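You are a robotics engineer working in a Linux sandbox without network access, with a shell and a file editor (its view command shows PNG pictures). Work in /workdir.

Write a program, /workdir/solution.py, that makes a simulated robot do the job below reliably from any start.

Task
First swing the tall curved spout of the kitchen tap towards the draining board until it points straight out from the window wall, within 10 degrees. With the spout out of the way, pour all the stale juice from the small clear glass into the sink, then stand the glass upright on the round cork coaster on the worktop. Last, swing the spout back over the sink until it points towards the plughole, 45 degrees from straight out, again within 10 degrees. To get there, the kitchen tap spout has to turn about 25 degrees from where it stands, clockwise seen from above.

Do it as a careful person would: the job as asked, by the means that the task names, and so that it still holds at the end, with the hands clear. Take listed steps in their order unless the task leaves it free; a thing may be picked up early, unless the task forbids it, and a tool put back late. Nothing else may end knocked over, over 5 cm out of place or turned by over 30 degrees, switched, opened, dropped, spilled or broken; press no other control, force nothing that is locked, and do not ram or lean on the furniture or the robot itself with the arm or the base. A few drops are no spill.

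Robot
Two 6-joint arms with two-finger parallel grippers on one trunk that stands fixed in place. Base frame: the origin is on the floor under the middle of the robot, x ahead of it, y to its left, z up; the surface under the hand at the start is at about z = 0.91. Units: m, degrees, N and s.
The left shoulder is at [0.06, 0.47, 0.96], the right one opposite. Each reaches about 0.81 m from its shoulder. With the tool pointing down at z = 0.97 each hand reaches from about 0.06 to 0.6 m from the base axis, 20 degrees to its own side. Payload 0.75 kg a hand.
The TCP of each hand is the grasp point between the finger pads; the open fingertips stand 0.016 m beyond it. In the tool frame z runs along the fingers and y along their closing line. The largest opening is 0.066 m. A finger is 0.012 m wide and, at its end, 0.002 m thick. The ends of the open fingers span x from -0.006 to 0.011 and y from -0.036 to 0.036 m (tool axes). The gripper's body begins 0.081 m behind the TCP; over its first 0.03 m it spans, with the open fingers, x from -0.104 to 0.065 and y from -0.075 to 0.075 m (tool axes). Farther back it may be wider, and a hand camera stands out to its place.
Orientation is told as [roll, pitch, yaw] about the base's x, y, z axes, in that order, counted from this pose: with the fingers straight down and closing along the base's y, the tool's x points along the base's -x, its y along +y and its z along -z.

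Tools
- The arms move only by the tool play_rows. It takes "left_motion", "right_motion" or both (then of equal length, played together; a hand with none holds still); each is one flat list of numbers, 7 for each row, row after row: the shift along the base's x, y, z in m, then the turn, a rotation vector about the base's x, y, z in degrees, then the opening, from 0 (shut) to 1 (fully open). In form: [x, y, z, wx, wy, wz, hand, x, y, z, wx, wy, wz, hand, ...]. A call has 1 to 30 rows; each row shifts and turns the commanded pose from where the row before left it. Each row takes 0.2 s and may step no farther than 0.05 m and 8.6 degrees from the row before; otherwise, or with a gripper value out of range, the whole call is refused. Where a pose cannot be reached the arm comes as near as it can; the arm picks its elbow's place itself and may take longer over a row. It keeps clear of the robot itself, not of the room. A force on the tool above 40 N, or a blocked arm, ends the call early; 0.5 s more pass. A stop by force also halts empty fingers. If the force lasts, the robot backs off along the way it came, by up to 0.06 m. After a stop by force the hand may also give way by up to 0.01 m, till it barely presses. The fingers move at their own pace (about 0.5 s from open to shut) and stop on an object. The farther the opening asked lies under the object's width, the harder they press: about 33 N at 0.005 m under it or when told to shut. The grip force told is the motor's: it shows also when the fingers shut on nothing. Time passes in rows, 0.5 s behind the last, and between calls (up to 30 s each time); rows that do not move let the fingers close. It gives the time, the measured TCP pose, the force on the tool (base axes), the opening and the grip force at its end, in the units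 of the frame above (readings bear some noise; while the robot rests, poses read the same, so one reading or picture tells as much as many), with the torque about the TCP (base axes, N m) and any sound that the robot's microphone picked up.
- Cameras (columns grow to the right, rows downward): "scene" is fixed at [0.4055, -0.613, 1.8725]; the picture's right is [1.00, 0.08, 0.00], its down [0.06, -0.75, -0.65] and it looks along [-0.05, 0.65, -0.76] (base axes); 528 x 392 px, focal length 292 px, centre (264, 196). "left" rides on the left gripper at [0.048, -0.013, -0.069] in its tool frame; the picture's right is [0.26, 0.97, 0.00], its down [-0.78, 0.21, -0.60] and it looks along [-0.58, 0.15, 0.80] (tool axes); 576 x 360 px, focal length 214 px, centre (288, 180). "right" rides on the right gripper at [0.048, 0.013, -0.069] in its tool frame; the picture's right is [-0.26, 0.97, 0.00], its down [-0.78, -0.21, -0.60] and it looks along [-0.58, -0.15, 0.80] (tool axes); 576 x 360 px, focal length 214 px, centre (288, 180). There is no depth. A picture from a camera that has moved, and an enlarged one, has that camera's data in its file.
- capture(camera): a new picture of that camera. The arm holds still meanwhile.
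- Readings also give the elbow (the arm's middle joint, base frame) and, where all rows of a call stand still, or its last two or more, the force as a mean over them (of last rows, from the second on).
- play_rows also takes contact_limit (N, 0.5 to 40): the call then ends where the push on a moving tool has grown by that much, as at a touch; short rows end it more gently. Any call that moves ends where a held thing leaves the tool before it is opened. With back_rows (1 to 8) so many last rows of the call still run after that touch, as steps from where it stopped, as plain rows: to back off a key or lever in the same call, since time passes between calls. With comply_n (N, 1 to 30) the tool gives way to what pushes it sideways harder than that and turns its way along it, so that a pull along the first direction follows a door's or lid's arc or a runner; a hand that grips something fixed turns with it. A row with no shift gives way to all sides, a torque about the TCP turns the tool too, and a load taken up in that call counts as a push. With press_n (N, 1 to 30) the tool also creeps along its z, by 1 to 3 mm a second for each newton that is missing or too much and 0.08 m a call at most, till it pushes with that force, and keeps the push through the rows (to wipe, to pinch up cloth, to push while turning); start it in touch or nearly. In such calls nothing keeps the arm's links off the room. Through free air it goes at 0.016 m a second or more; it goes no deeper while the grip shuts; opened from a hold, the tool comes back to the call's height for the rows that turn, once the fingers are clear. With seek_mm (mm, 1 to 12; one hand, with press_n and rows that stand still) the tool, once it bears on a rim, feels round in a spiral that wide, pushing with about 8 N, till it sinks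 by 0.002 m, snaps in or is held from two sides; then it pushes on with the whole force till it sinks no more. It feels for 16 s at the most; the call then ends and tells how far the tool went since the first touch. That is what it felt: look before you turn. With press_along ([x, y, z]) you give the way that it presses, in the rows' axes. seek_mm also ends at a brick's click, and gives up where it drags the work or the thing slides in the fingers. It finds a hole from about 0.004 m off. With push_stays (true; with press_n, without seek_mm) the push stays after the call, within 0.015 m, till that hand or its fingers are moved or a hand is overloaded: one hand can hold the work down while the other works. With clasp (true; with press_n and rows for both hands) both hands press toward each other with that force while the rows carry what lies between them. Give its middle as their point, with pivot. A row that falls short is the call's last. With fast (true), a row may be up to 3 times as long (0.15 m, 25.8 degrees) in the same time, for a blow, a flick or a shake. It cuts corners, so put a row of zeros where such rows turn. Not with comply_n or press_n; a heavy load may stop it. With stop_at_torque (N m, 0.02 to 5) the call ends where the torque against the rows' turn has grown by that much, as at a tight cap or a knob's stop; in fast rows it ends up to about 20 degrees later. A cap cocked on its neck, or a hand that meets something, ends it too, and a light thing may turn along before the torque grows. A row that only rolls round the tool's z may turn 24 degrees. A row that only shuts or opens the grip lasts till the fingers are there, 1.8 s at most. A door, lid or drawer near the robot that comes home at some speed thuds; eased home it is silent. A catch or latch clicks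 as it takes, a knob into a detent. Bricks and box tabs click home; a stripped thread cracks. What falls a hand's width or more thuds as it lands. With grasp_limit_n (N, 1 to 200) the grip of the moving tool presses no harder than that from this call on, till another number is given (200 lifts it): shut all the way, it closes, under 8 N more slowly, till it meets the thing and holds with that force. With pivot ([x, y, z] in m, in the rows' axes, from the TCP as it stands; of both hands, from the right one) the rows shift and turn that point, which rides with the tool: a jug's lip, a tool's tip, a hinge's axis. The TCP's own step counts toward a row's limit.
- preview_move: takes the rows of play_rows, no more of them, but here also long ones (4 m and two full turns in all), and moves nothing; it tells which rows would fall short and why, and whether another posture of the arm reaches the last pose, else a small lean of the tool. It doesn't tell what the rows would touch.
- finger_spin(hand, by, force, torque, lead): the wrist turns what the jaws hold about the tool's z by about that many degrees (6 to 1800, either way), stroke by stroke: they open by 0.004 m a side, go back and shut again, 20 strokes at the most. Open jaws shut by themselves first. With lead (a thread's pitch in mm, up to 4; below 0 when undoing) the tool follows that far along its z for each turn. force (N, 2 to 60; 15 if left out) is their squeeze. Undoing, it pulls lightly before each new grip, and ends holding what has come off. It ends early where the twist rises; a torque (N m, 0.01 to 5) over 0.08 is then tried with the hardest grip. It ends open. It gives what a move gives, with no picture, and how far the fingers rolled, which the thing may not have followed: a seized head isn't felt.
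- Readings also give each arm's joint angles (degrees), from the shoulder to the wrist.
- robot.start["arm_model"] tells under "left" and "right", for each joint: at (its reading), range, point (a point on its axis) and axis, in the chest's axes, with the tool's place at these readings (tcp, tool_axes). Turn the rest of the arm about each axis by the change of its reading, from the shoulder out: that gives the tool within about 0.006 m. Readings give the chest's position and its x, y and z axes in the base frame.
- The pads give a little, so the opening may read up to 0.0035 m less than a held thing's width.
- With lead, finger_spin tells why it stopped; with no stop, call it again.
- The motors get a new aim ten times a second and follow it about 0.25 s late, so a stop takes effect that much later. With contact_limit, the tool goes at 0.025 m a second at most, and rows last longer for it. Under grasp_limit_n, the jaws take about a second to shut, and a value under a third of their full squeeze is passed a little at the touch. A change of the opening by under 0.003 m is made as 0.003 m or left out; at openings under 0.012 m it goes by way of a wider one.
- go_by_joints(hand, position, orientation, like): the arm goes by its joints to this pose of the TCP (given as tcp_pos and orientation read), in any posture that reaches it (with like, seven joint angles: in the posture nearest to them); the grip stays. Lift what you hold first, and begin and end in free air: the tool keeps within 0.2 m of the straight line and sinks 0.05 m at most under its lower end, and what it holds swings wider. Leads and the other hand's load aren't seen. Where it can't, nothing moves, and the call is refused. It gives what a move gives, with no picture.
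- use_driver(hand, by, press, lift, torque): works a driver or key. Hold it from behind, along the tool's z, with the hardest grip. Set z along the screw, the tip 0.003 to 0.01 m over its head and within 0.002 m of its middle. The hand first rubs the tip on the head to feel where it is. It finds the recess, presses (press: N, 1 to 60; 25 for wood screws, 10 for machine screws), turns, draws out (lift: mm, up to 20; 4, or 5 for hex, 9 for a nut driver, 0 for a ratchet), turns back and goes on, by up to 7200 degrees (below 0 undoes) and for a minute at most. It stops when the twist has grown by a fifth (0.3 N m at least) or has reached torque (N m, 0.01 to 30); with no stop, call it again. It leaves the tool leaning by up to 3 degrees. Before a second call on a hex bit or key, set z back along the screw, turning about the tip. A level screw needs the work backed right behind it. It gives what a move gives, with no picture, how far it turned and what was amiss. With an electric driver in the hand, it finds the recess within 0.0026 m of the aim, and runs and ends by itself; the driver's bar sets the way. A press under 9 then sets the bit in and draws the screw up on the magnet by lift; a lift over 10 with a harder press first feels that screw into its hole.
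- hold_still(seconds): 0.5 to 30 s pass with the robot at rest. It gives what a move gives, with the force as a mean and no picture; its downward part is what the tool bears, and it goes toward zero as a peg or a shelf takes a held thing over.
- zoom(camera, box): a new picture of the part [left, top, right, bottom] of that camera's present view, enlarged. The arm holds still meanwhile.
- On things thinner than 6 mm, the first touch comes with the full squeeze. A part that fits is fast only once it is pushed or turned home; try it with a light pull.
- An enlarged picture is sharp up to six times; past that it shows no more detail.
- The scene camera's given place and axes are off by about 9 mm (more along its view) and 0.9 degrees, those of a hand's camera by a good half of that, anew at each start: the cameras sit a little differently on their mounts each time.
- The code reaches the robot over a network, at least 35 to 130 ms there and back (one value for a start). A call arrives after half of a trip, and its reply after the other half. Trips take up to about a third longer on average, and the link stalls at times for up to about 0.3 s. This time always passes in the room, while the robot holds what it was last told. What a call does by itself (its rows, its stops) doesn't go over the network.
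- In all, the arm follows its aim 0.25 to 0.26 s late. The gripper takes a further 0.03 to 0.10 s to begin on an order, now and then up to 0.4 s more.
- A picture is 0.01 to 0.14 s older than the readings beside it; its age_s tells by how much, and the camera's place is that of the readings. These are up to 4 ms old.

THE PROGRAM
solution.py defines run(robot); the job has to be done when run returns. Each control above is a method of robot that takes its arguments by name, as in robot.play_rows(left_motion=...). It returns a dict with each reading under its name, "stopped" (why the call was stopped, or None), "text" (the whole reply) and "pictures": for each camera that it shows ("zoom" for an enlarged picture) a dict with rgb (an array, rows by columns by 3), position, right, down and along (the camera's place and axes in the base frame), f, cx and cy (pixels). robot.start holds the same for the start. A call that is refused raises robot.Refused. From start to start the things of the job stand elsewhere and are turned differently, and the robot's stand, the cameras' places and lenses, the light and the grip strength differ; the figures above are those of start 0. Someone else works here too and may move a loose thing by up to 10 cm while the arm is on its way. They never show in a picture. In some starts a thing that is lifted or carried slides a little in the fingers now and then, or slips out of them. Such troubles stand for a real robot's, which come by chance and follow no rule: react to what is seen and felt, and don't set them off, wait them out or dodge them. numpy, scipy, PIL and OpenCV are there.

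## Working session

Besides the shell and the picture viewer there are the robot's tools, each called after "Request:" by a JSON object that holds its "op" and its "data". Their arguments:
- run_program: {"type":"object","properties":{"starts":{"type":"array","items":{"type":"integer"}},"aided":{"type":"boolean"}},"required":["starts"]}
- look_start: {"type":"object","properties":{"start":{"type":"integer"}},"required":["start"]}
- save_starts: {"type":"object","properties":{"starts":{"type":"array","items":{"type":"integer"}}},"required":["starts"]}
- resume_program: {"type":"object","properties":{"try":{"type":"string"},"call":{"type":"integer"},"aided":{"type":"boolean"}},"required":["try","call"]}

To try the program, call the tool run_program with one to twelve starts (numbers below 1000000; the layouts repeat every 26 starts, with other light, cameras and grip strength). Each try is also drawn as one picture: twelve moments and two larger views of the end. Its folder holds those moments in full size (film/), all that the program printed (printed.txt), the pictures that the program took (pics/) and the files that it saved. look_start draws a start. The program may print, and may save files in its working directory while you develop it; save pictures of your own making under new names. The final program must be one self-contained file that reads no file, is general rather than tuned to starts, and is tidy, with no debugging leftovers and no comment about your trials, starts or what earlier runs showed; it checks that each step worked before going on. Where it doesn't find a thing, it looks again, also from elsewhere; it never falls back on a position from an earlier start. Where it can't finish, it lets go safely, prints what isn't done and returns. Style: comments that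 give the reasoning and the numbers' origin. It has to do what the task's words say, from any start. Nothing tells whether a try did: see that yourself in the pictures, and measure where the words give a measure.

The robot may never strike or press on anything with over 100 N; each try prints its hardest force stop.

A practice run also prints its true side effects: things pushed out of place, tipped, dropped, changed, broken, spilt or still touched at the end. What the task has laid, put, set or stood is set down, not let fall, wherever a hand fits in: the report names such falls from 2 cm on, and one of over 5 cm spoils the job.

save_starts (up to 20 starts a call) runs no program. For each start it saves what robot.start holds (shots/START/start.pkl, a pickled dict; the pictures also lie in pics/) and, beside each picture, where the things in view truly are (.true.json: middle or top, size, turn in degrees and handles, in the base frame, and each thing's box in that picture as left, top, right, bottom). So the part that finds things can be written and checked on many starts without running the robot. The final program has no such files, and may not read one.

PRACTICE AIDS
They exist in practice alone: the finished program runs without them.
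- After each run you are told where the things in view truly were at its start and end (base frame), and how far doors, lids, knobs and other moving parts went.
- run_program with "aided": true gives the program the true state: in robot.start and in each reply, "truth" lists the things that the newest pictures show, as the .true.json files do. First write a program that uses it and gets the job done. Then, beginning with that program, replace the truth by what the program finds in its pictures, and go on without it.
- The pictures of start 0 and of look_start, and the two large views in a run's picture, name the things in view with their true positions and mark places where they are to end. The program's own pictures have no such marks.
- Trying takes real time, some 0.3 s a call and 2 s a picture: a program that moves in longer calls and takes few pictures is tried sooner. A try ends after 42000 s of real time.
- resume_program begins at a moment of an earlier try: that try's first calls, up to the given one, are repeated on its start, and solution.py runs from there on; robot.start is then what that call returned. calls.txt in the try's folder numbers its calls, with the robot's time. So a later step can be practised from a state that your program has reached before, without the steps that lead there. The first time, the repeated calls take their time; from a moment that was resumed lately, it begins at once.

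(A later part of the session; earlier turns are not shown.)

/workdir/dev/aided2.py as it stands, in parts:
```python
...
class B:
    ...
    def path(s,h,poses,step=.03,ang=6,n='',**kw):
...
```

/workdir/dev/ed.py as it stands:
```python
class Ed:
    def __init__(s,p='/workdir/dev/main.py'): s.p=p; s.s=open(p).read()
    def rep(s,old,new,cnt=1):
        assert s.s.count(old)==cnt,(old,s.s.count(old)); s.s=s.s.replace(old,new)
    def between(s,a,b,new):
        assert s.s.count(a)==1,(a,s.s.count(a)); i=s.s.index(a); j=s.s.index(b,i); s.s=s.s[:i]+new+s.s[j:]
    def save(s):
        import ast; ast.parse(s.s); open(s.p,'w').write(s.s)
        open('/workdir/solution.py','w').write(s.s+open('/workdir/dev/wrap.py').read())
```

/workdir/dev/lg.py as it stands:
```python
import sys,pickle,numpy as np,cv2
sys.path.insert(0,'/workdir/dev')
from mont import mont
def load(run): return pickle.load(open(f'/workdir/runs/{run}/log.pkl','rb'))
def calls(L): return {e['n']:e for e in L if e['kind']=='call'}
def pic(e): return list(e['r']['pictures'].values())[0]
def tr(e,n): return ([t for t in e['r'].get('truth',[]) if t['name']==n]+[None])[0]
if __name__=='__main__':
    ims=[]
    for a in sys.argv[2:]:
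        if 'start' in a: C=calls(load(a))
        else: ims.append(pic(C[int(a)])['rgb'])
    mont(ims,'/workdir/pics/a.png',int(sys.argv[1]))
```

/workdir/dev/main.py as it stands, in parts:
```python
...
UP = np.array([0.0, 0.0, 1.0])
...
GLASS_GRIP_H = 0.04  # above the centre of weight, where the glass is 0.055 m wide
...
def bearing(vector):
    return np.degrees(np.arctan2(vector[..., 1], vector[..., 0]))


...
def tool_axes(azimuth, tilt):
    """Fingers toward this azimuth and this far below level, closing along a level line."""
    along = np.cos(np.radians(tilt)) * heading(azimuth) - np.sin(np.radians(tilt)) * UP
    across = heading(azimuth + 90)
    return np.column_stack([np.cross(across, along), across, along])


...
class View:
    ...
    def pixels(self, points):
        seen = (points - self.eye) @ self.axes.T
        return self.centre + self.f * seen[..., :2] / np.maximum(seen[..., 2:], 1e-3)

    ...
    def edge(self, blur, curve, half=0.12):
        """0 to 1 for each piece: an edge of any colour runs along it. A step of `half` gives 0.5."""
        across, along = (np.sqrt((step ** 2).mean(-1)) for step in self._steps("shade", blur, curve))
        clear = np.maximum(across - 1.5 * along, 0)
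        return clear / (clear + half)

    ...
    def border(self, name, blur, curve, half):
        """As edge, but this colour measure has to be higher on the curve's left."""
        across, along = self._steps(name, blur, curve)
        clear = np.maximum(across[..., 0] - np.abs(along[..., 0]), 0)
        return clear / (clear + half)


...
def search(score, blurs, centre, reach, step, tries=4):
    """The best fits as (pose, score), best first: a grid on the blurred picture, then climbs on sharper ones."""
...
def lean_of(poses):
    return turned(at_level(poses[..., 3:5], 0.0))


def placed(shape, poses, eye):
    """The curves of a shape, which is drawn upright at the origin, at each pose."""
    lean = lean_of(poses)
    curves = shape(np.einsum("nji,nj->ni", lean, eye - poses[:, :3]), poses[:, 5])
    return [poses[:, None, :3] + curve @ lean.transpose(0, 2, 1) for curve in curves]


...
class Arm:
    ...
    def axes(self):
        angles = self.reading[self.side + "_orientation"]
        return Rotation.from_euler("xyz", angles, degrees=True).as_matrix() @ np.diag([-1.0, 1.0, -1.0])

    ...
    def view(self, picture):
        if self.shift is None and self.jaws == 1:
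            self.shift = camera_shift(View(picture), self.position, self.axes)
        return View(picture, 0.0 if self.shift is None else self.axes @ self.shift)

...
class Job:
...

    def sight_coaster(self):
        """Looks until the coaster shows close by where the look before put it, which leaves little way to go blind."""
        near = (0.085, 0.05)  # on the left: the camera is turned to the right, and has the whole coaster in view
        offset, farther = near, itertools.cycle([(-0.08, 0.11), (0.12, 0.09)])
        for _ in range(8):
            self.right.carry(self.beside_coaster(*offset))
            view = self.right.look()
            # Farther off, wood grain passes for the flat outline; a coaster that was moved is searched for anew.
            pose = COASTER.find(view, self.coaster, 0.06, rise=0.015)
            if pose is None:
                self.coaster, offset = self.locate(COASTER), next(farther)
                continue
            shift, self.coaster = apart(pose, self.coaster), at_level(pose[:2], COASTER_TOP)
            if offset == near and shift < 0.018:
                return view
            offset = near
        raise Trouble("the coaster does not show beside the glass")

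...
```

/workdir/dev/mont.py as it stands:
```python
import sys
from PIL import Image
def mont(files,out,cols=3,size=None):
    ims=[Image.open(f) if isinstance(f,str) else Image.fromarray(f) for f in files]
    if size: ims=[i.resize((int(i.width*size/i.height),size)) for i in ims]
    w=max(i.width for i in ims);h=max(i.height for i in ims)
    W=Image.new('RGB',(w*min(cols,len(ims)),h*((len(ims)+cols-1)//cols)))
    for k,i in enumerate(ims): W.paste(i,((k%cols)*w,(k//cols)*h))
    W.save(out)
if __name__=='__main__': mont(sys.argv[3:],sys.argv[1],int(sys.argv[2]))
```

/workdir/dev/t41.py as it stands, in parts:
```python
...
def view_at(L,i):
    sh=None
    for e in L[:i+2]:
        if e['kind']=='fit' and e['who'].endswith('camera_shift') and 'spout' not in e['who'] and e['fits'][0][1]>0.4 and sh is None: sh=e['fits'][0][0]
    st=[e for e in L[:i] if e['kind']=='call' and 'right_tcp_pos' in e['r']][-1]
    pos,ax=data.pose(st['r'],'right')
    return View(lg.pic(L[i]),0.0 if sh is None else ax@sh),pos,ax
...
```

```bash
cd /workdir && cat dev/t50.py | head -50; cat > dev/t62.py <<'EOF'
import sys,glob,types; sys.path.insert(0,'/workdir/dev')
from main import *
import lg
from t41 import view_at
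from mont import mont
L=lg.load('015_start52'); ims=[]
for i,e in enumerate(L):
    if e['kind']=='fit' and e['who'].endswith('held_glass'):
        j=max(k for k in range(i) if L[k]['kind']=='call' and L[k]['name']=='capture')
        v,pos,ax=view_at(L,j); im=v.rgb.astype(np.uint8).copy()
        across=ax[:,1]; ahead=np.cross(across,UP)
        print([(np.round(p,3).tolist(),round(s,2)) for p,s in e['fits']])
        s=e['fits'][0][0][None]
        poses=np.column_stack([pos+s[:,:1]*ahead+s[:,1:2]*UP,s[:,2:]*across[:2],[0]]); poses[:,:3]-=GLASS_GRIP_H*lean_of(poses)[...,2]
        ims.append(im.copy())
        for c in placed(empty_shape,poses,v.eye):
            for u in v.pixels(c[0]): cv2.circle(im,tuple(int(round(x)) for x in u),1,(255,0,0),-1)
        ims.append(im)
mont(ims[0::2]+ims[1::2],'/workdir/pics/a.png',3)
EOF
python dev/t62.py
```

```text
import sys,glob; sys.path.insert(0,'/workdir/dev')
from main import *
import lg
from t41 import view_at
np.set_printoptions(suppress=True,precision=2,linewidth=200)
def held(view,position,axes,W):
    across=axes[:,1]; ahead=np.cross(across,UP)
    def pose_of(slides):
        grip = position + slides[:, :1] * ahead + slides[:, 1:2] * UP
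        poses = np.column_stack([grip, slides[:, 2:] * across[:2], np.full(len(slides), 0.04)])
        poses[:, :3] -= GLASS_GRIP_H * lean_of(poses)[..., 2]
        return poses
    def score(slides,blur):
        poses=pose_of(slides)
        floor,rim,right,left=placed(empty_shape,poses,view.eye)
        s=W[0]*view.border('pale',blur,floor,0.06).mean(1)+W[1]*view.edge(blur,floor,0.06).mean(1)+W[2]*view.edge(blur,rim,0.06).mean(1)+W[3]*(view.edge(blur,right,0.06).mean(1)+view.edge(blur,left,0.06).mean(1))/2
        return s/sum(W[:4])-W[4]*((slides/(0.025,0.025,30))**2).sum(1)
    f=search(score,(4,2,1.2),(-0.006,-0.01,0),(0.024,0.028,35),(0.002,0.002,5),6)
    return f,pose_of(f[0][0][None])[0]
Ws=eval(sys.argv[1]); R=[[] for _ in Ws]
for run in sorted(glob.glob('runs/009_*')+glob.glob('runs/012_*')):
    L=lg.load(run[5:]); k=0
    for i,e in enumerate(L):
        if e['kind']=='call' and e['name']=='capture' and e['kw']['camera']=='right' and ('juice_is' in e['who'] or 'stand_on' in e['who']) and 'locate' not in e['who'] and k<3:
            k+=1; v,pos,ax=view_at(L,i); G=lg.tr(e,'small glass')
            for W,r in zip(Ws,R):
                f,p=held(v,pos,ax,W); c=p[:3]+0.0375*lean_of(p)[:,2]; d=(c-G['centre'])@tool_axes(bearing(ax[:,2]),0)[:,[2,0]]*(1000,-1000)
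                r.append((run[6:]+':'+str(e['n'])+('j' if 'juice' in e['who'] else ''),*d.round(),round(abs(f[0][0][2])-G['tilt']),round(f[0][1],2)))
for W,r in zip(Ws,R):
    a=np.array([x[1:] for x in r if '13:' not in x[0]]); print(W,len(a),'mean',a.mean(0).round(2),'sd',a.std(0).round(2),'min',np.sort(a[:,3])[:4])
    print('   ',' '.join(f"{x[0].replace('_start','/')}({x[1]:.0f},{x[2]:.0f},{x[3]},{x[4]})" for x in r if max(abs(x[1]),abs(x[2]))>9 or abs(x[3])>7 or ('13:' in x[0])))
[([-0.002, 0.002, 3.438], 0.63), ([-0.007, 0.004, 2.75], 0.59), ([-0.007, 0.004, 2.812], 0.59), ([-0.004, -0.003, -4.625], 0.51), ([-0.004, -0.003, -4.625], 0.51), ([-0.0, -0.009, -10.812], 0.48)]
[([0.011, 0.009, -11.938], 0.42), ([0.007, -0.013, -17.625], 0.39), ([0.003, -0.007, -22.0], 0.35), ([-0.003, -0.0, -16.25], 0.35), ([0.0, -0.008, -27.938], 0.29), ([-0.009, 0.002, -27.5], 0.27)]
[([0.001, -0.001, -0.938], 0.53), ([-0.004, 0.001, -10.0], 0.4), ([-0.001, 0.005, -23.438], 0.39), ([0.003, -0.009, -15.312], 0.36), ([0.007, 0.007, -20.25], 0.36), ([-0.002, -0.004, -15.438], 0.34)]
```

View /workdir/pics/a.png

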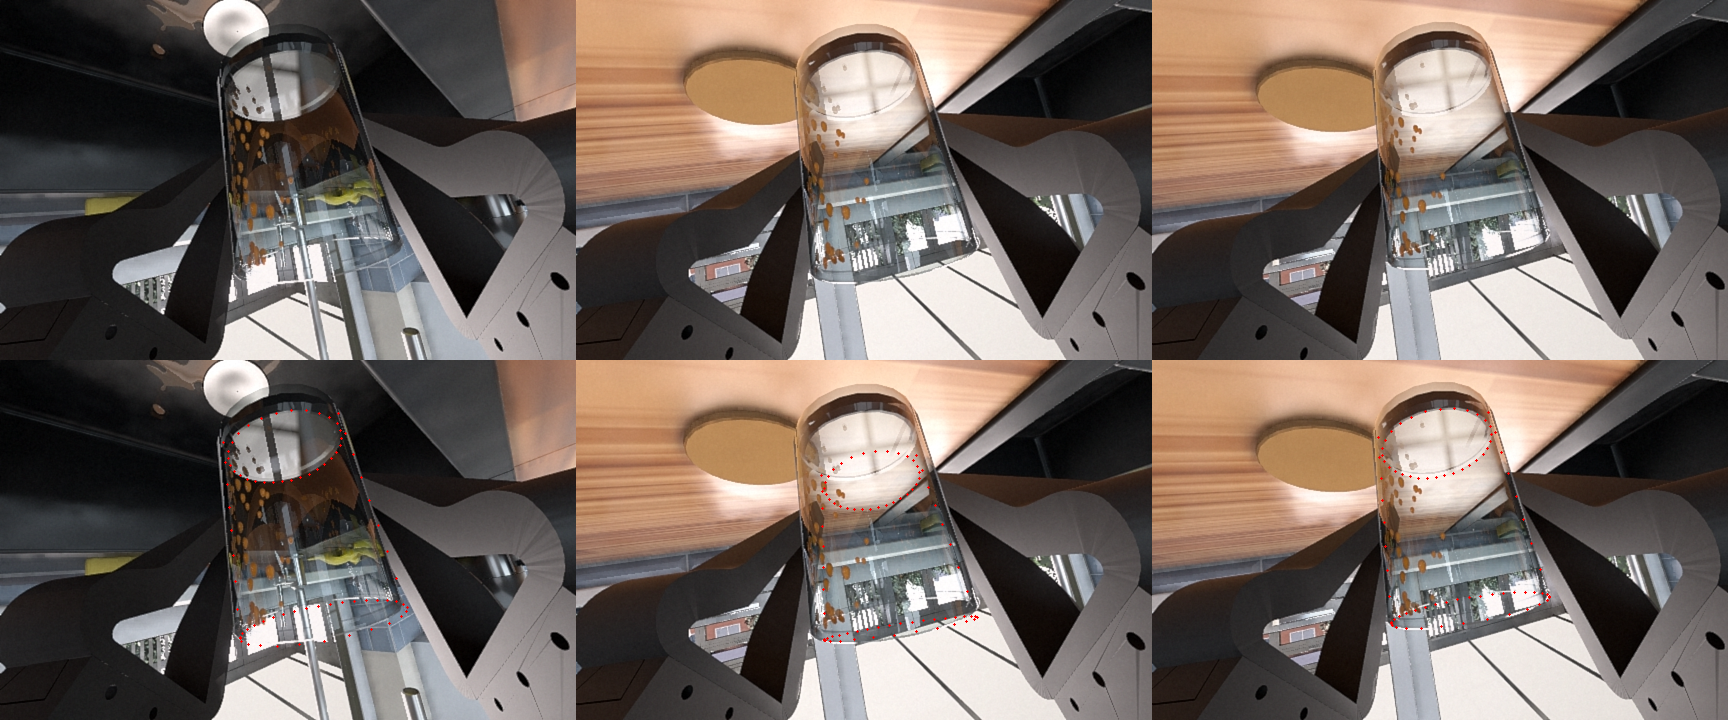

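```bash
cd /workdir && cat > dev/t63.py <<'EOF'
import sys,glob; sys.path.insert(0,'/workdir/dev')
from main import *
import lg
from t41 import view_at
np.set_printoptions(suppress=True,precision=3,linewidth=200)
def held(view,position,axes,last):
    across=axes[:,1]; ahead=np.cross(across,UP)
    def pose_of(slides):
        grip = position + slides[:, :1] * ahead + slides[:, 1:2] * UP
        poses = np.column_stack([grip, slides[:, 2:] * across[:2], np.zeros(len(slides))])
        poses[:, :3] -= GLASS_GRIP_H * lean_of(poses)[..., 2]
        return poses
    def score(slides,blur):
        curves = placed(empty_shape, pose_of(slides), view.eye)
        floor, rim, right, left = (view.edge(blur, curve, 0.06).mean(1) for curve in curves)
        pale = view.border("pale", blur, curves[0], 0.06).mean(1)
        return (2 * floor + pale + rim + right + left) / 6 - 0.06 * ((slides / (0.025, 0.025, 30)) ** 2).sum(1)
    a=search(score,(4,2,1.2),(-0.006,-0.01,0),(0.024,0.028,35),(0.002,0.002,5),6)[0]
    b=search(score,(1.5,1.2),last,(0.005,0.005,5),(0.001,0.001,2.5),3)[0]
    return [(f[0],f[1],pose_of(f[0][None])[0]) for f in (a,b)]
rows=[]
for run in sorted(sum([glob.glob(f'runs/{k}_*') for k in ('009','012','014','015')],[])):
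    L=lg.load(run[5:]); last=np.zeros(3); k=0
    for i,e in enumerate(L):
        if e['kind']!='call': continue
        if 'lift' in e['who']: last=np.zeros(3)
        if e['name']=='capture' and e['kw']['camera']=='right' and any(w in e['who'] for w in ('juice_is','stand_on','sight_coaster')) and 'locate' not in e['who'] and k<4:
            k+=1; v,pos,ax=view_at(L,i); G=lg.tr(e,'small glass')
            if G is None: continue
            out=[]
            fs=held(v,pos,ax,last)
            for s,val,p in fs:
                c=p[:3]+0.0375*lean_of(p)[:,2]; d=(c-G['centre'])@tool_axes(bearing(ax[:,2]),0)[:,[2,0]]*(1000,-1000)
                out.append((round(val,2),*d.round().tolist(),round(abs(s[2])-G['tilt'])))
            w=max(fs,key=lambda f:f[1])
            if w[1]>0.36: last=w[0]
            rows.append((run[5:].replace('_start','/')+':'+str(e['n']),*out))
print(len(rows))
for r in rows:
    a,b=r[1:]
    if max(abs(a[1]-b[1]),abs(a[2]-b[2]),abs(a[3]-b[3]))>5 or max(abs(a[1]),abs(a[2]))>10: print(r)
EOF
time python dev/t63.py
```

```text
110
('009/9:45', (0.59, -6.0, 2.0, 3), (0.38, -5.0, -4.0, -4))
('012/13:53', (0.28, 28.0, 34.0, -25), (0.29, 30.0, 20.0, -29))
('012/13:57', (0.28, 40.0, 37.0, -21), (0.26, 36.0, 23.0, -28))
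('012/13:60', (0.32, 42.0, 32.0, -11), (0.28, 28.0, 25.0, -28))
('012/17:43', (0.49, 3.0, -1.0, 0), (0.31, 4.0, 18.0, 0))
('012/22:54', (0.42, 3.0, -9.0, 2), (0.51, 0.0, 1.0, -1))
('012/9:45', (0.54, -2.0, 0.0, 3), (0.28, 6.0, 21.0, 1))
('014/13:53', (0.49, 6.0, -8.0, -4), (0.54, -2.0, 1.0, 0))
('014/18:51', (0.49, 7.0, -12.0, 3), (0.58, 1.0, -6.0, -1))
('014/20:48', (0.55, 2.0, -2.0, 0), (0.53, -4.0, 4.0, -3))
('014/40:58', (0.43, -6.0, 5.0, 6), (0.47, -2.0, -1.0, 4))
('014/46:76', (0.45, 4.0, -1.0, -9), (0.55, -1.0, 2.0, -1))
('015/48:44', (0.56, -2.0, 3.0, 2), (0.56, -0.0, -2.0, -4))
('015/52:55', (0.42, 14.0, 6.0, 11), (0.52, 0.0, -1.0, 1))
real	0m42.400s
user	0m40.718s
sys	0m0.424s
```

```bash
cd /workdir && python - <<'EOF'
import sys; sys.path.insert(0,'dev')
from ed import Ed
e=Ed()
e.rep('''        best, value = search(score, (4, 2, 1.2), (-0.006, -0.01, 0), (0.024, 0.028, 35), (0.002, 0.002, 5), 6)[0]
''','''        # Glare leaves only thin lines of the floor, which the wide search blurs away; hence a fine one as well.
        wide = search(score, (4, 2, 1.2), (-0.006, -0.01, 0), (0.024, 0.028, 35), (0.002, 0.002, 5), 6)
        fine = search(score, (1.5, 1.2), self.slide, (0.005, 0.005, 5), (0.001, 0.001, 2.5), 3)
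        best, value = max(wide + fine, key=lambda fit: fit[1])
''')
e.rep('''        glass = pose_of(best[None])[0]
''','''        self.slide, glass = best, pose_of(best[None])[0]
''')
e.rep('''        self.taken_at = self.right.position
''','''        self.taken_at, self.slide = self.right.position, np.zeros(3)
''')
e.rep('''        self.aim = np.zeros(3)  # how''','''        self.slide = np.zeros(3)  # of the glass between the pads, as last seen: forward, up and swung
        self.aim = np.zeros(3)  # how''')
e.rep('glass[:2] - coaster[:2], -0.02, 0.02)','glass[:2] - coaster[:2], -0.016, 0.016)')
e.rep('SPOUT_LEAST = 3.0','SPOUT_LEAST = 4.0')
e.save()
EOF
cp dev/main.py solution.py && python -c "import solution" && tail -3 solution.py && md5sum solution.py
```

```text
            job.let_go()
        except (Trouble, robot.Refused) as hindrance:
            print(f"The hands could not be cleared: {hindrance}.")
c2242be076417cf18c4c0fdbbd09fbd9  solution.py
```

Request:
{"op": "run_program", "data": {"starts": [1040,1041,1042,1043,1044,1045,1046,1047,1048,1049,1050,1051]}}

```text
start 1040: the program ran to its end; ended at 162 s after 110 calls; force stops 0; side effects: none; picture: runs/016_start1040/film.png
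truly, at the start (base frame, m): kitchen tap spout middle [0.696, 0.309, 1.279], turned to 25.0 degrees (shut 0.0, open 60.0); small glass middle [0.359, -0.223, 0.948], turned 163.0 degrees; kitchen sink top [0.56, 0.098, 0.748], turned -90.0 degrees; coaster middle [0.503, -0.347, 0.913], turned -178.0 degrees; cutlery top drawer middle [0.476, -0.458, 0.779], slid to 0.0 (shut 0.0, open 0.42); dish cloth middle [0.667, 0.489, 0.932], its own corners [[0.576, 0.519, 0.918], [0.657, 0.452, 0.918], [0.791, 0.464, 0.918], [0.705, 0.522, 0.957]], 28% lying open
truly, at the end (base frame, m): kitchen tap spout middle [0.719, 0.28, 1.279], turned to 50.9 degrees (shut 0.0, open 60.0); small glass middle [0.503, -0.349, 0.954], turned 137.0 degrees; kitchen sink top [0.56, 0.098, 0.748], turned -90.0 degrees; coaster middle [0.503, -0.347, 0.913], turned -178.0 degrees; cutlery top drawer middle [0.476, -0.458, 0.779], slid to 0.0 (shut 0.0, open 0.42); dish cloth middle [0.667, 0.489, 0.932], its own corners [[0.576, 0.519, 0.918], [0.657, 0.452, 0.918], [0.791, 0.464, 0.918], [0.705, 0.522, 0.957]], 28% lying open
truly, parts that move: kitchen tap spout turns from 0 (shut) to 60 (open) degrees: 25 at the start, 3.5 to 50.9 on the way, 50.9 at the end; cutlery top drawer slides from 0 (shut) to 420 (open) mm: 0 at the start, 0 to 0 on the way, 0 at the end; kitchen tap lever turns from 0 (shut) to 40 (open) degrees: 0 at the start, 0 to 0 on the way, 0 at the end; cutlery second drawer slides from 0 (shut) to 420 (open) mm: 0 at the start, 0 to 0 on the way, 0 at the end
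Done: the juice is poured out, the glass is on the coaster and the spout is back over the sink.

start 1041: the program ran to its end; ended at 136 s after 96 calls; force stops 0; side effects: none; picture: runs/016_start1041/film.png
truly, at the start (base frame, m): kitchen tap spout middle [0.696, 0.309, 1.279], turned to 25.0 degrees (shut 0.0, open 60.0); small glass middle [0.32, -0.176, 0.948], turned 51.0 degrees; kitchen sink top [0.56, 0.098, 0.748], turned -90.0 degrees; coaster middle [0.368, -0.433, 0.913], turned -86.0 degrees; cutlery top drawer middle [0.476, -0.458, 0.779], slid to 0.0 (shut 0.0, open 0.42); dish cloth middle [0.667, 0.489, 0.932], its own corners [[0.576, 0.519, 0.918], [0.657, 0.452, 0.918], [0.791, 0.464, 0.918], [0.705, 0.522, 0.957]], 28% lying open
truly, at the end (base frame, m): kitchen tap spout middle [0.711, 0.287, 1.279], turned to 43.5 degrees (shut 0.0, open 60.0); small glass middle [0.371, -0.432, 0.954], turned 17.0 degrees; kitchen sink top [0.56, 0.098, 0.748], turned -90.0 degrees; coaster middle [0.368, -0.433, 0.913], turned -85.0 degrees; cutlery top drawer middle [0.476, -0.458, 0.779], slid to 0.0 (shut 0.0, open 0.42); dish cloth middle [0.667, 0.489, 0.932], its own corners [[0.576, 0.519, 0.918], [0.657, 0.452, 0.918], [0.791, 0.464, 0.918], [0.705, 0.522, 0.957]], 28% lying open
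truly, parts that move: kitchen tap spout turns from 0 (shut) to 60 (open) degrees: 25 at the start, 2.7 to 43.5 on the way, 43.5 at the end; cutlery top drawer slides from 0 (shut) to 420 (open) mm: 0 at the start, 0 to 0 on the way, 0 at the end; kitchen tap lever turns from 0 (shut) to 40 (open) degrees: 0 at the start, 0 to 0 on the way, 0 at the end; cutlery second drawer slides from 0 (shut) to 420 (open) mm: 0 at the start, 0 to 0 on the way, 0 at the end
Done: the juice is poured out, the glass is on the coaster and the spout is back over the sink.

start 1042: the program ran to its end; ended at 128 s after 85 calls; force stops 0; side effects: none; picture: runs/016_start1042/film.png
truly, at the start (base frame, m): kitchen tap spout middle [0.696, 0.309, 1.279], turned to 25.0 degrees (shut 0.0, open 60.0); small glass middle [0.314, -0.067, 0.948], turned -162.0 degrees; kitchen sink top [0.56, 0.098, 0.748], turned -90.0 degrees; coaster middle [0.365, -0.334, 0.913], turned 59.0 degrees; cutlery top drawer middle [0.476, -0.458, 0.779], slid to 0.0 (shut 0.0, open 0.42); dish cloth middle [0.667, 0.489, 0.932], its own corners [[0.576, 0.519, 0.918], [0.657, 0.452, 0.918], [0.791, 0.464, 0.918], [0.705, 0.522, 0.957]], 28% lying open
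truly, at the end (base frame, m): kitchen tap spout middle [0.711, 0.287, 1.279], turned to 43.6 degrees (shut 0.0, open 60.0); small glass middle [0.371, -0.335, 0.954], turned 179.0 degrees; kitchen sink top [0.56, 0.098, 0.748], turned -90.0 degrees; coaster middle [0.367, -0.334, 0.913], turned 59.0 degrees; cutlery top drawer middle [0.476, -0.458, 0.779], slid to 0.0 (shut 0.0, open 0.42); dish cloth middle [0.667, 0.489, 0.932], its own corners [[0.576, 0.519, 0.918], [0.657, 0.452, 0.918], [0.791, 0.464, 0.918], [0.705, 0.522, 0.957]], 28% lying open
truly, parts that move: kitchen tap spout turns from 0 (shut) to 60 (open) degrees: 25 at the start, 2 to 43.6 on the way, 43.6 at the end; cutlery top drawer slides from 0 (shut) to 420 (open) mm: 0 at the start, 0 to 0 on the way, 0 at the end; kitchen tap lever turns from 0 (shut) to 40 (open) degrees: 0 at the start, 0 to 0 on the way, 0 at the end; cutlery second drawer slides from 0 (shut) to 420 (open) mm: 0 at the start, 0 to 0 on the way, 0 at the end
Done: the juice is poured out, the glass is on the coaster and the spout is back over the sink.

start 1043: the program ran to its end; ended at 152 s after 109 calls; force stops 0; side effects: something was spilt; picture: runs/016_start1043/film.png
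truly, at the start (base frame, m): kitchen tap spout middle [0.696, 0.309, 1.279], turned to 25.0 degrees (shut 0.0, open 60.0); small glass middle [0.306, -0.205, 0.948], turned 79.0 degrees; kitchen sink top [0.56, 0.098, 0.748], turned -90.0 degrees; coaster middle [0.38, -0.355, 0.913], turned -79.0 degrees; cutlery top drawer middle [0.476, -0.458, 0.779], slid to 0.0 (shut 0.0, open 0.42); dish cloth middle [0.667, 0.489, 0.932], its own corners [[0.576, 0.519, 0.918], [0.657, 0.452, 0.918], [0.791, 0.464, 0.918], [0.705, 0.522, 0.957]], 28% lying open
truly, at the end (base frame, m): kitchen tap spout middle [0.712, 0.286, 1.279], turned to 44.1 degrees (shut 0.0, open 60.0); small glass middle [0.382, -0.356, 0.954], turned 42.0 degrees; kitchen sink top [0.56, 0.098, 0.748], turned -90.0 degrees; coaster middle [0.38, -0.355, 0.913], turned -79.0 degrees; cutlery top drawer middle [0.476, -0.458, 0.779], slid to 0.0 (shut 0.0, open 0.42); dish cloth middle [0.667, 0.489, 0.932], its own corners [[0.576, 0.519, 0.918], [0.657, 0.452, 0.918], [0.791, 0.464, 0.918], [0.705, 0.522, 0.957]], 28% lying open
truly, parts that move: kitchen tap spout turns from 0 (shut) to 60 (open) degrees: 25 at the start, 3.2 to 44.1 on the way, 44.1 at the end; cutlery top drawer slides from 0 (shut) to 420 (open) mm: 0 at the start, 0 to 0 on the way, 0 at the end; kitchen tap lever turns from 0 (shut) to 40 (open) degrees: 0 at the start, 0 to 0 on the way, 0 at the end; cutlery second drawer slides from 0 (shut) to 420 (open) mm: 0 at the start, 0 to 0 on the way, 0 at the end
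The glass slipped; looking for it.
Done: the juice is poured out, the glass is on the coaster and the spout is back over the sink.

start 1044: the program ran to its end; ended at 137 s after 95 calls; force stops 0; side effects: none; picture: runs/016_start1044/film.png
truly, at the start (base frame, m): kitchen tap spout middle [0.696, 0.309, 1.279], turned to 25.0 degrees (shut 0.0, open 60.0); small glass middle [0.313, -0.084, 0.948], turned 140.0 degrees; kitchen sink top [0.56, 0.098, 0.748], turned -90.0 degrees; coaster middle [0.363, -0.43, 0.913], turned -115.0 degrees; cutlery top drawer middle [0.476, -0.458, 0.779], slid to 0.0 (shut 0.0, open 0.42); dish cloth middle [0.667, 0.489, 0.932], its own corners [[0.576, 0.519, 0.918], [0.657, 0.452, 0.918], [0.791, 0.464, 0.918], [0.705, 0.522, 0.957]], 28% lying open
truly, at the end (base frame, m): kitchen tap spout middle [0.71, 0.288, 1.279], turned to 42.9 degrees (shut 0.0, open 60.0); small glass middle [0.357, -0.433, 0.954], turned 84.0 degrees; kitchen sink top [0.56, 0.098, 0.748], turned -90.0 degrees; coaster middle [0.363, -0.43, 0.913], turned -115.0 degrees; cutlery top drawer middle [0.476, -0.458, 0.779], slid to 0.0 (shut 0.0, open 0.42); dish cloth middle [0.667, 0.489, 0.932], its own corners [[0.576, 0.519, 0.918], [0.657, 0.452, 0.918], [0.791, 0.464, 0.918], [0.705, 0.522, 0.957]], 28% lying open
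truly, parts that move: kitchen tap spout turns from 0 (shut) to 60 (open) degrees: 25 at the start, 1.9 to 42.9 on the way, 42.9 at the end; cutlery top drawer slides from 0 (shut) to 420 (open) mm: 0 at the start, 0 to 0 on the way, 0 at the end; kitchen tap lever turns from 0 (shut) to 40 (open) degrees: 0 at the start, 0 to 0 on the way, 0 at the end; cutlery second drawer slides from 0 (shut) to 420 (open) mm: 0 at the start, 0 to 0 on the way, 0 at the end
Done: the juice is poured out, the glass is on the coaster and the spout is back over the sink.

start 1045: the program ran to its end; ended at 131 s after 92 calls; force stops 0; side effects: none; picture: runs/016_start1045/film.png
truly, at the start (base frame, m): kitchen tap spout middle [0.696, 0.309, 1.279], turned to 25.0 degrees (shut 0.0, open 60.0); small glass middle [0.295, -0.153, 0.948], turned -19.0 degrees; kitchen sink top [0.56, 0.098, 0.748], turned -90.0 degrees; coaster middle [0.414, -0.381, 0.913], turned 52.0 degrees; cutlery top drawer middle [0.476, -0.458, 0.779], slid to 0.0 (shut 0.0, open 0.42); dish cloth middle [0.667, 0.489, 0.932], its own corners [[0.576, 0.519, 0.918], [0.657, 0.452, 0.918], [0.791, 0.464, 0.918], [0.705, 0.522, 0.957]], 28% lying open
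truly, at the end (base frame, m): kitchen tap spout middle [0.71, 0.288, 1.279], turned to 42.3 degrees (shut 0.0, open 60.0); small glass middle [0.413, -0.384, 0.954], turned -59.0 degrees; kitchen sink top [0.56, 0.098, 0.748], turned -90.0 degrees; coaster middle [0.414, -0.381, 0.913], turned 52.0 degrees; cutlery top drawer middle [0.476, -0.458, 0.779], slid to 0.0 (shut 0.0, open 0.42); dish cloth middle [0.667, 0.489, 0.932], its own corners [[0.576, 0.519, 0.918], [0.657, 0.452, 0.918], [0.791, 0.464, 0.918], [0.705, 0.522, 0.957]], 28% lying open
truly, parts that move: kitchen tap spout turns from 0 (shut) to 60 (open) degrees: 25 at the start, 0.6 to 42.3 on the way, 42.3 at the end; cutlery top drawer slides from 0 (shut) to 420 (open) mm: 0 at the start, 0 to 0 on the way, 0 at the end; kitchen tap lever turns from 0 (shut) to 40 (open) degrees: 0 at the start, 0 to 0 on the way, 0 at the end; cutlery second drawer slides from 0 (shut) to 420 (open) mm: 0 at the start, 0 to 0 on the way, 0 at the end
Done: the juice is poured out, the glass is on the coaster and the spout is back over the sink.

start 1046: the program ran to its end; ended at 138 s after 93 calls; force stops 0; side effects: none; picture: runs/016_start1046/film.png
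truly, at the start (base frame, m): kitchen tap spout middle [0.696, 0.309, 1.279], turned to 25.0 degrees (shut 0.0, open 60.0); small glass middle [0.291, -0.2, 0.948], turned -53.0 degrees; kitchen sink top [0.56, 0.098, 0.748], turned -90.0 degrees; coaster middle [0.426, -0.35, 0.913], turned -124.0 degrees; cutlery top drawer middle [0.476, -0.458, 0.779], slid to 0.0 (shut 0.0, open 0.42); dish cloth middle [0.667, 0.489, 0.932], its own corners [[0.576, 0.519, 0.918], [0.657, 0.452, 0.918], [0.791, 0.464, 0.918], [0.705, 0.522, 0.957]], 28% lying open
truly, at the end (base frame, m): kitchen tap spout middle [0.712, 0.287, 1.279], turned to 44.1 degrees (shut 0.0, open 60.0); small glass middle [0.427, -0.353, 0.954], turned -86.0 degrees; kitchen sink top [0.56, 0.098, 0.748], turned -90.0 degrees; coaster middle [0.426, -0.35, 0.913], turned -124.0 degrees; cutlery top drawer middle [0.476, -0.458, 0.779], slid to 0.0 (shut 0.0, open 0.42); dish cloth middle [0.667, 0.489, 0.932], its own corners [[0.576, 0.519, 0.918], [0.657, 0.452, 0.918], [0.791, 0.464, 0.918], [0.705, 0.522, 0.957]], 28% lying open
truly, parts that move: kitchen tap spout turns from 0 (shut) to 60 (open) degrees: 25 at the start, 3.5 to 44.1 on the way, 44.1 at the end; cutlery top drawer slides from 0 (shut) to 420 (open) mm: 0 at the start, 0 to 0 on the way, 0 at the end; kitchen tap lever turns from 0 (shut) to 40 (open) degrees: 0 at the start, 0 to 0 on the way, 0 at the end; cutlery second drawer slides from 0 (shut) to 420 (open) mm: 0 at the start, 0 to 0 on the way, 0 at the end
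Done: the juice is poured out, the glass is on the coaster and the spout is back over the sink.

start 1047: the program ran to its end; ended at 138 s after 94 calls; force stops 0; side effects: none; picture: runs/016_start1047/film.png
truly, at the start (base frame, m): kitchen tap spout middle [0.696, 0.309, 1.279], turned to 25.0 degrees (shut 0.0, open 60.0); small glass middle [0.38, -0.257, 0.948], turned -145.0 degrees; kitchen sink top [0.56, 0.098, 0.748], turned -90.0 degrees; coaster middle [0.414, -0.361, 0.913], turned -75.0 degrees; cutlery top drawer middle [0.476, -0.458, 0.779], slid to 0.0 (shut 0.0, open 0.42); dish cloth middle [0.667, 0.489, 0.932], its own corners [[0.576, 0.519, 0.918], [0.657, 0.452, 0.918], [0.791, 0.464, 0.918], [0.705, 0.522, 0.957]], 28% lying open
truly, at the end (base frame, m): kitchen tap spout middle [0.709, 0.289, 1.279], turned to 41.6 degrees (shut 0.0, open 60.0); small glass middle [0.416, -0.364, 0.954], turned -162.0 degrees; kitchen sink top [0.56, 0.098, 0.748], turned -90.0 degrees; coaster middle [0.414, -0.361, 0.913], turned -75.0 degrees; cutlery top drawer middle [0.476, -0.458, 0.779], slid to 0.0 (shut 0.0, open 0.42); dish cloth middle [0.667, 0.489, 0.932], its own corners [[0.576, 0.519, 0.918], [0.657, 0.452, 0.918], [0.791, 0.464, 0.918], [0.705, 0.522, 0.957]], 28% lying open
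truly, parts that move: kitchen tap spout turns from 0 (shut) to 60 (open) degrees: 25 at the start, 0.3 to 41.6 on the way, 41.6 at the end; cutlery top drawer slides from 0 (shut) to 420 (open) mm: 0 at the start, 0 to 0 on the way, 0 at the end; kitchen tap lever turns from 0 (shut) to 40 (open) degrees: 0 at the start, 0 to 0 on the way, 0 at the end; cutlery second drawer slides from 0 (shut) to 420 (open) mm: 0 at the start, 0 to 0 on the way, 0 at the end
Done: the juice is poured out, the glass is on the coaster and the spout is back over the sink.

start 1048: the program ran to its end; ended at 135 s after 90 calls; force stops 0; side effects: none; picture: runs/016_start1048/film.png
truly, at the start (base frame, m): kitchen tap spout middle [0.696, 0.309, 1.279], turned to 25.0 degrees (shut 0.0, open 60.0); small glass middle [0.317, -0.033, 0.948], turned -61.0 degrees; kitchen sink top [0.56, 0.098, 0.748], turned -90.0 degrees; coaster middle [0.337, -0.438, 0.913], turned -80.0 degrees; cutlery top drawer middle [0.476, -0.458, 0.779], slid to 0.0 (shut 0.0, open 0.42); dish cloth middle [0.667, 0.489, 0.932], its own corners [[0.576, 0.519, 0.918], [0.657, 0.452, 0.918], [0.791, 0.464, 0.918], [0.705, 0.522, 0.957]], 28% lying open
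truly, at the end (base frame, m): kitchen tap spout middle [0.71, 0.288, 1.279], turned to 42.9 degrees (shut 0.0, open 60.0); small glass middle [0.331, -0.437, 0.954], turned -113.0 degrees; kitchen sink top [0.56, 0.098, 0.748], turned -90.0 degrees; coaster middle [0.337, -0.438, 0.913], turned -81.0 degrees; cutlery top drawer middle [0.476, -0.458, 0.779], slid to 0.0 (shut 0.0, open 0.42); dish cloth middle [0.667, 0.489, 0.932], its own corners [[0.576, 0.519, 0.918], [0.657, 0.452, 0.918], [0.791, 0.464, 0.918], [0.705, 0.522, 0.957]], 28% lying open
truly, parts that move: kitchen tap spout turns from 0 (shut) to 60 (open) degrees: 25 at the start, 2.1 to 42.9 on the way, 42.9 at the end; cutlery top drawer slides from 0 (shut) to 420 (open) mm: 0 at the start, 0 to 0 on the way, 0 at the end; kitchen tap lever turns from 0 (shut) to 40 (open) degrees: 0 at the start, 0 to 0 on the way, 0 at the end; cutlery second drawer slides from 0 (shut) to 420 (open) mm: 0 at the start, 0 to 0 on the way, 0 at the end
Done: the juice is poured out, the glass is on the coaster and the spout is back over the sink.

start 1049: the program ran to its end; ended at 130 s after 90 calls; force stops 0; side effects: none; picture: runs/016_start1049/film.png
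truly, at the start (base frame, m): kitchen tap spout middle [0.696, 0.309, 1.279], turned to 25.0 degrees (shut 0.0, open 60.0); small glass middle [0.312, -0.188, 0.948], turned 24.0 degrees; kitchen sink top [0.56, 0.098, 0.748], turned -90.0 degrees; coaster middle [0.411, -0.315, 0.913], turned 97.0 degrees; cutlery top drawer middle [0.476, -0.458, 0.779], slid to 0.0 (shut 0.0, open 0.42); dish cloth middle [0.667, 0.489, 0.932], its own corners [[0.576, 0.519, 0.918], [0.657, 0.452, 0.918], [0.791, 0.464, 0.918], [0.705, 0.522, 0.957]], 28% lying open
truly, at the end (base frame, m): kitchen tap spout middle [0.712, 0.286, 1.279], turned to 44.1 degrees (shut 0.0, open 60.0); small glass middle [0.413, -0.312, 0.954], turned 0.0 degrees; kitchen sink top [0.56, 0.098, 0.748], turned -90.0 degrees; coaster middle [0.411, -0.315, 0.913], turned 97.0 degrees; cutlery top drawer middle [0.476, -0.458, 0.779], slid to 0.0 (shut 0.0, open 0.42)
truly, parts that move: kitchen tap spout turns from 0 (shut) to 60 (open) degrees: 25 at the start, 3.5 to 44.1 on the way, 44.1 at the end; cutlery top drawer slides from 0 (shut) to 420 (open) mm: 0 at the start, 0 to 0 on the way, 0 at the end; kitchen tap lever turns from 0 (shut) to 40 (open) degrees: 0 at the start, 0 to 0 on the way, 0 at the end; cutlery second drawer slides from 0 (shut) to 420 (open) mm: 0 at the start, 0 to 0 on the way, 0 at the end
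Done: the juice is poured out, the glass is on the coaster and the spout is back over the sink.

start 1050: the program ran to its end; ended at 167 s after 129 calls; force stops 0; side effects: none; picture: runs/016_start1050/film.png
truly, at the start (base frame, m): kitchen tap spout middle [0.696, 0.309, 1.279], turned to 25.0 degrees (shut 0.0, open 60.0); small glass middle [0.334, -0.057, 0.948], turned 69.0 degrees; kitchen sink top [0.56, 0.098, 0.748], turned -90.0 degrees; coaster middle [0.335, -0.398, 0.913], turned 65.0 degrees; cutlery top drawer middle [0.476, -0.458, 0.779], slid to 0.0 (shut 0.0, open 0.42); dish cloth middle [0.667, 0.489, 0.932], its own corners [[0.576, 0.519, 0.918], [0.657, 0.452, 0.918], [0.791, 0.464, 0.918], [0.705, 0.522, 0.957]], 28% lying open
truly, at the end (base frame, m): kitchen tap spout middle [0.713, 0.285, 1.279], turned to 45.8 degrees (shut 0.0, open 60.0); small glass middle [0.335, -0.397, 0.954], turned 39.0 degrees; kitchen sink top [0.56, 0.098, 0.748], turned -90.0 degrees; coaster middle [0.335, -0.398, 0.913], turned 65.0 degrees; cutlery top drawer middle [0.476, -0.458, 0.779], slid to 0.0 (shut 0.0, open 0.42); dish cloth middle [0.667, 0.489, 0.932], its own corners [[0.576, 0.519, 0.918], [0.657, 0.452, 0.918], [0.791, 0.464, 0.918], [0.705, 0.522, 0.957]], 28% lying open
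truly, parts that move: kitchen tap spout turns from 0 (shut) to 60 (open) degrees: 25 at the start, 4.3 to 45.8 on the way, 45.8 at the end; cutlery top drawer slides from 0 (shut) to 420 (open) mm: 0 at the start, 0 to 0 on the way, 0 at the end; kitchen tap lever turns from 0 (shut) to 40 (open) degrees: 0 at the start, 0 to 0 on the way, 0 at the end; cutlery second drawer slides from 0 (shut) to 420 (open) mm: 0 at the start, 0 to 0 on the way, 0 at the end
Done: the juice is poured out, the glass is on the coaster and the spout is back over the sink.

start 1051: the program ran to its end; ended at 132 s after 91 calls; force stops 0; side effects: none; picture: runs/016_start1051/film.png
truly, at the start (base frame, m): kitchen tap spout middle [0.696, 0.309, 1.279], turned to 25.0 degrees (shut 0.0, open 60.0); small glass middle [0.41, -0.202, 0.948], turned 100.0 degrees; kitchen sink top [0.56, 0.098, 0.748], turned -90.0 degrees; coaster middle [0.421, -0.397, 0.913], turned -80.0 degrees; cutlery top drawer middle [0.476, -0.458, 0.779], slid to 0.0 (shut 0.0, open 0.42); dish cloth middle [0.667, 0.489, 0.932], its own corners [[0.576, 0.519, 0.918], [0.657, 0.452, 0.918], [0.791, 0.464, 0.918], [0.705, 0.522, 0.957]], 28% lying open
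truly, at the end (base frame, m): kitchen tap spout middle [0.71, 0.289, 1.279], turned to 42.2 degrees (shut 0.0, open 60.0); small glass middle [0.42, -0.397, 0.954], turned 74.0 degrees; kitchen sink top [0.56, 0.098, 0.748], turned -90.0 degrees; coaster middle [0.421, -0.397, 0.913], turned -80.0 degrees; cutlery top drawer middle [0.476, -0.458, 0.779], slid to 0.0 (shut 0.0, open 0.42); dish cloth middle [0.667, 0.489, 0.932], its own corners [[0.576, 0.519, 0.918], [0.657, 0.452, 0.918], [0.791, 0.464, 0.918], [0.705, 0.522, 0.957]], 28% lying open
truly, parts that move: kitchen tap spout turns from 0 (shut) to 60 (open) degrees: 25 at the start, 1 to 42.2 on the way, 42.2 at the end; cutlery top drawer slides from 0 (shut) to 420 (open) mm: 0 at the start, 0 to 0 on the way, 0 at the end; kitchen tap lever turns from 0 (shut) to 40 (open) degrees: 0 at the start, 0 to 0 on the way, 0 at the end; cutlery second drawer slides from 0 (shut) to 420 (open) mm: 0 at the start, 0 to 0 on the way, 0 at the end
Done: the juice is poured out, the glass is on the coaster and the spout is back over the sink.
```

```bash
cd /workdir && ls runs/016_start1043 runs/016_start1043/pics | head -70 | tr '\n' ' '; echo; sed -n 1,75p runs/016_start1043/calls.txt | cut -c1-170
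```

```text
runs/016_start1043: calls.txt film film.png pics printed.txt solution.py  runs/016_start1043/pics: 000_left.json 000_left.png 000_right.json 000_right.png 000_scene.json 000_scene.png 001_scene.json 001_scene.png 002_scene.json 002_scene.png 003_zoom.json 003_zoom.png 004_zoom.json 004_zoom.png 007_left.json 007_left.png 009_left.json 009_left.png 011_left.json 011_left.png 022_zoom.json 022_zoom.png 023_scene.json 023_scene.png 024_zoom.json 024_zoom.png 026_right.json 026_right.png 029_right.json 029_right.png 031_right.json 031_right.png 034_right.json 034_right.png 037_right.json 037_right.png 049_right.json 049_right.png 052_right.json 052_right.png 056_right.json 056_right.png 059_right.json 059_right.png 061_right.json 061_right.png 079_right.json 079_right.png 089_right.json 089_right.png 091_right.json 091_right.png 112_zoom.json 112_zoom.png 114_zoom.json 114_zoom.png 117_left.json 117_left.png 119_left.json 119_left.png 121_left.json 
1 0.1 s capture
2 0.5 s capture
3 0.7 s zoom
4 1.3 s zoom
5 5.7 s play_rows
6 5.8 s capture
7 7.5 s play_rows
8 7.5 s capture
9 9.0 s play_rows
10 9.0 s capture
11 11.2 s play_rows
12 13.8 s play_rows
13 16.7 s play_rows
14 17.7 s play_rows
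15 20.1 s play_rows
16 22.1 s play_rows
17 25.3 s play_rows
18 25.3 s zoom
19 25.7 s capture
20 25.9 s zoom
21 29.2 s play_rows
22 29.3 s capture
23 31.8 s play_rows
24 31.8 s capture
25 33.3 s play_rows
26 33.3 s capture
27 34.9 s play_rows
28 35.7 s play_rows
29 35.7 s capture
30 37.0 s play_rows
31 37.1 s capture
32 38.6 s play_rows
33 40.0 s play_rows
34 41.1 s play_rows
35 41.9 s play_rows
36 44.1 s play_rows
37 45.9 s play_rows
38 47.5 s play_rows
39 49.4 s play_rows
40 50.2 s play_rows
41 50.2 s capture
42 52.4 s play_rows
43 53.2 s play_rows
44 53.2 s capture
45 54.8 s play_rows
46 55.6 s play_rows
47 55.6 s capture
48 57.2 s play_rows
49 58.0 s play_rows
50 58.0 s capture
51 59.3 s play_rows
52 59.4 s capture
53 61.1 s play_rows
54 62.4 s play_rows
55 63.6 s play_rows
56 64.6 s play_rows
57 66.2 s play_rows
58 68.0 s play_rows
59 69.5 s play_rows
60 71.1 s play_rows
61 77.9 s play_rows
62 82.2 s play_rows
63 85.2 s play_rows
64 90.8 s play_rows
65 90.8 s capture
66 92.8 s play_rows
67 94.4 s play_rows
68 96.0 s play_rows
69 97.5 s play_rows
70 99.1 s play_rows
71 100.7 s play_rows
72 102.2 s play_rows
73 102.3 s capture
74 104.0 s play_rows
75 104.1 s capture
```

View /workdir/runs/016_start1043/film.png

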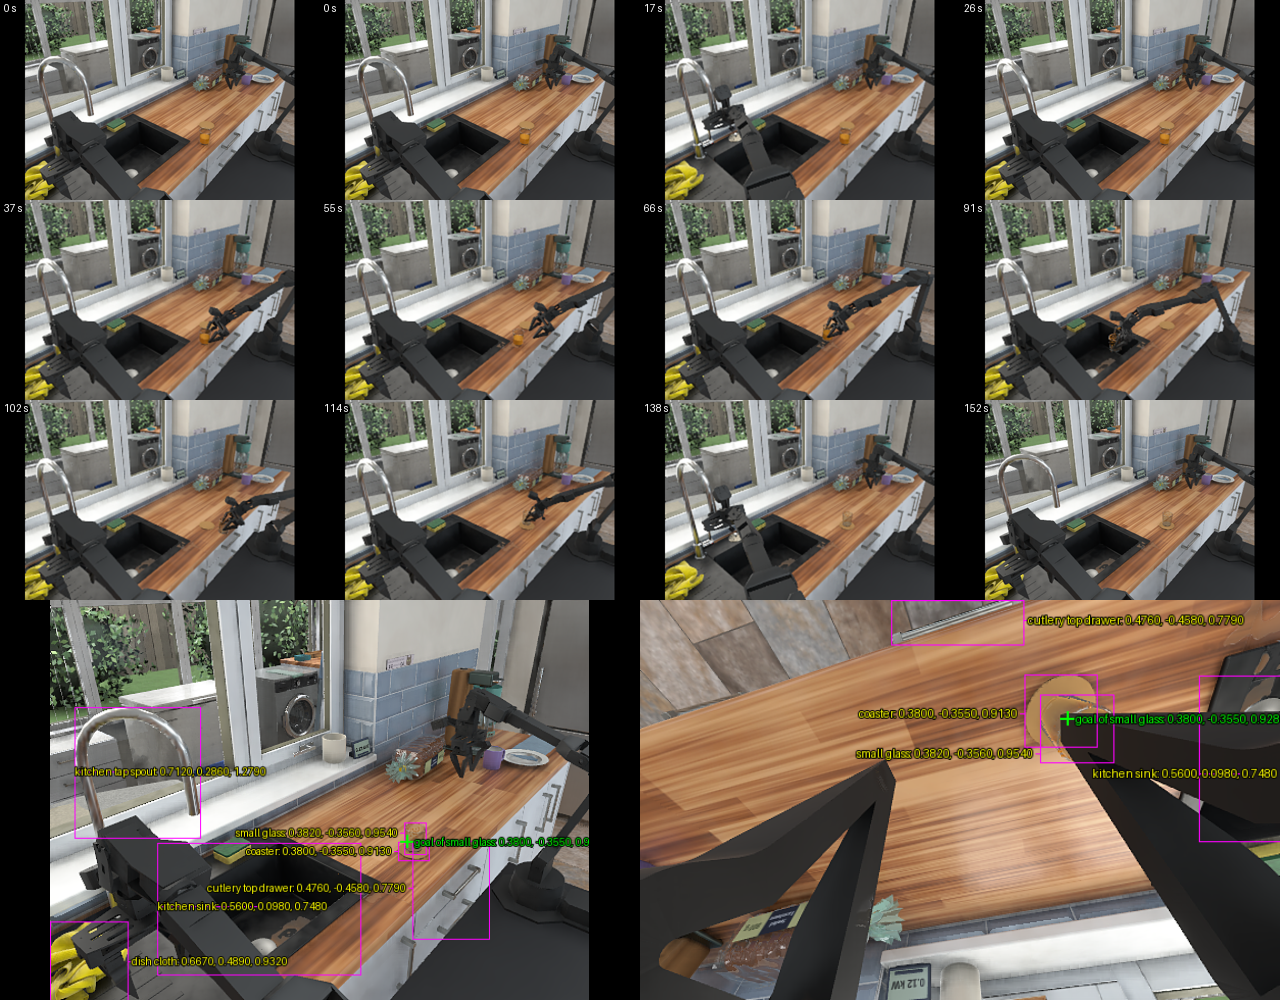

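```bash
cd /workdir && cat > dev/pm.py <<'EOF'
import sys,cv2; sys.path.insert(0,'/workdir/dev')
from mont import mont
ims=[]
for a in sys.argv[2:]:
    if 'start' in a: run=a
    else: ims.append(cv2.imread(f'/workdir/runs/{run}/pics/{a}.png')[...,::-1].copy())
mont(ims,'/workdir/pics/a.png',int(sys.argv[1]))
EOF
python dev/pm.py 3 016_start1043 024_zoom 037_right 049_right 052_right 059_right 079_right; python - <<'EOF'
import json
for n in ('037','049','061'):
    print(n,json.load(open(f'/workdir/runs/016_start1043/pics/{n}_right.json')).get('position'))
EOF
```

```text
037 [0.2246, -0.2672, 0.9666]
049 [0.1978, -0.2907, 1.0968]
061 [0.2441, -0.2397, 0.9694]
```

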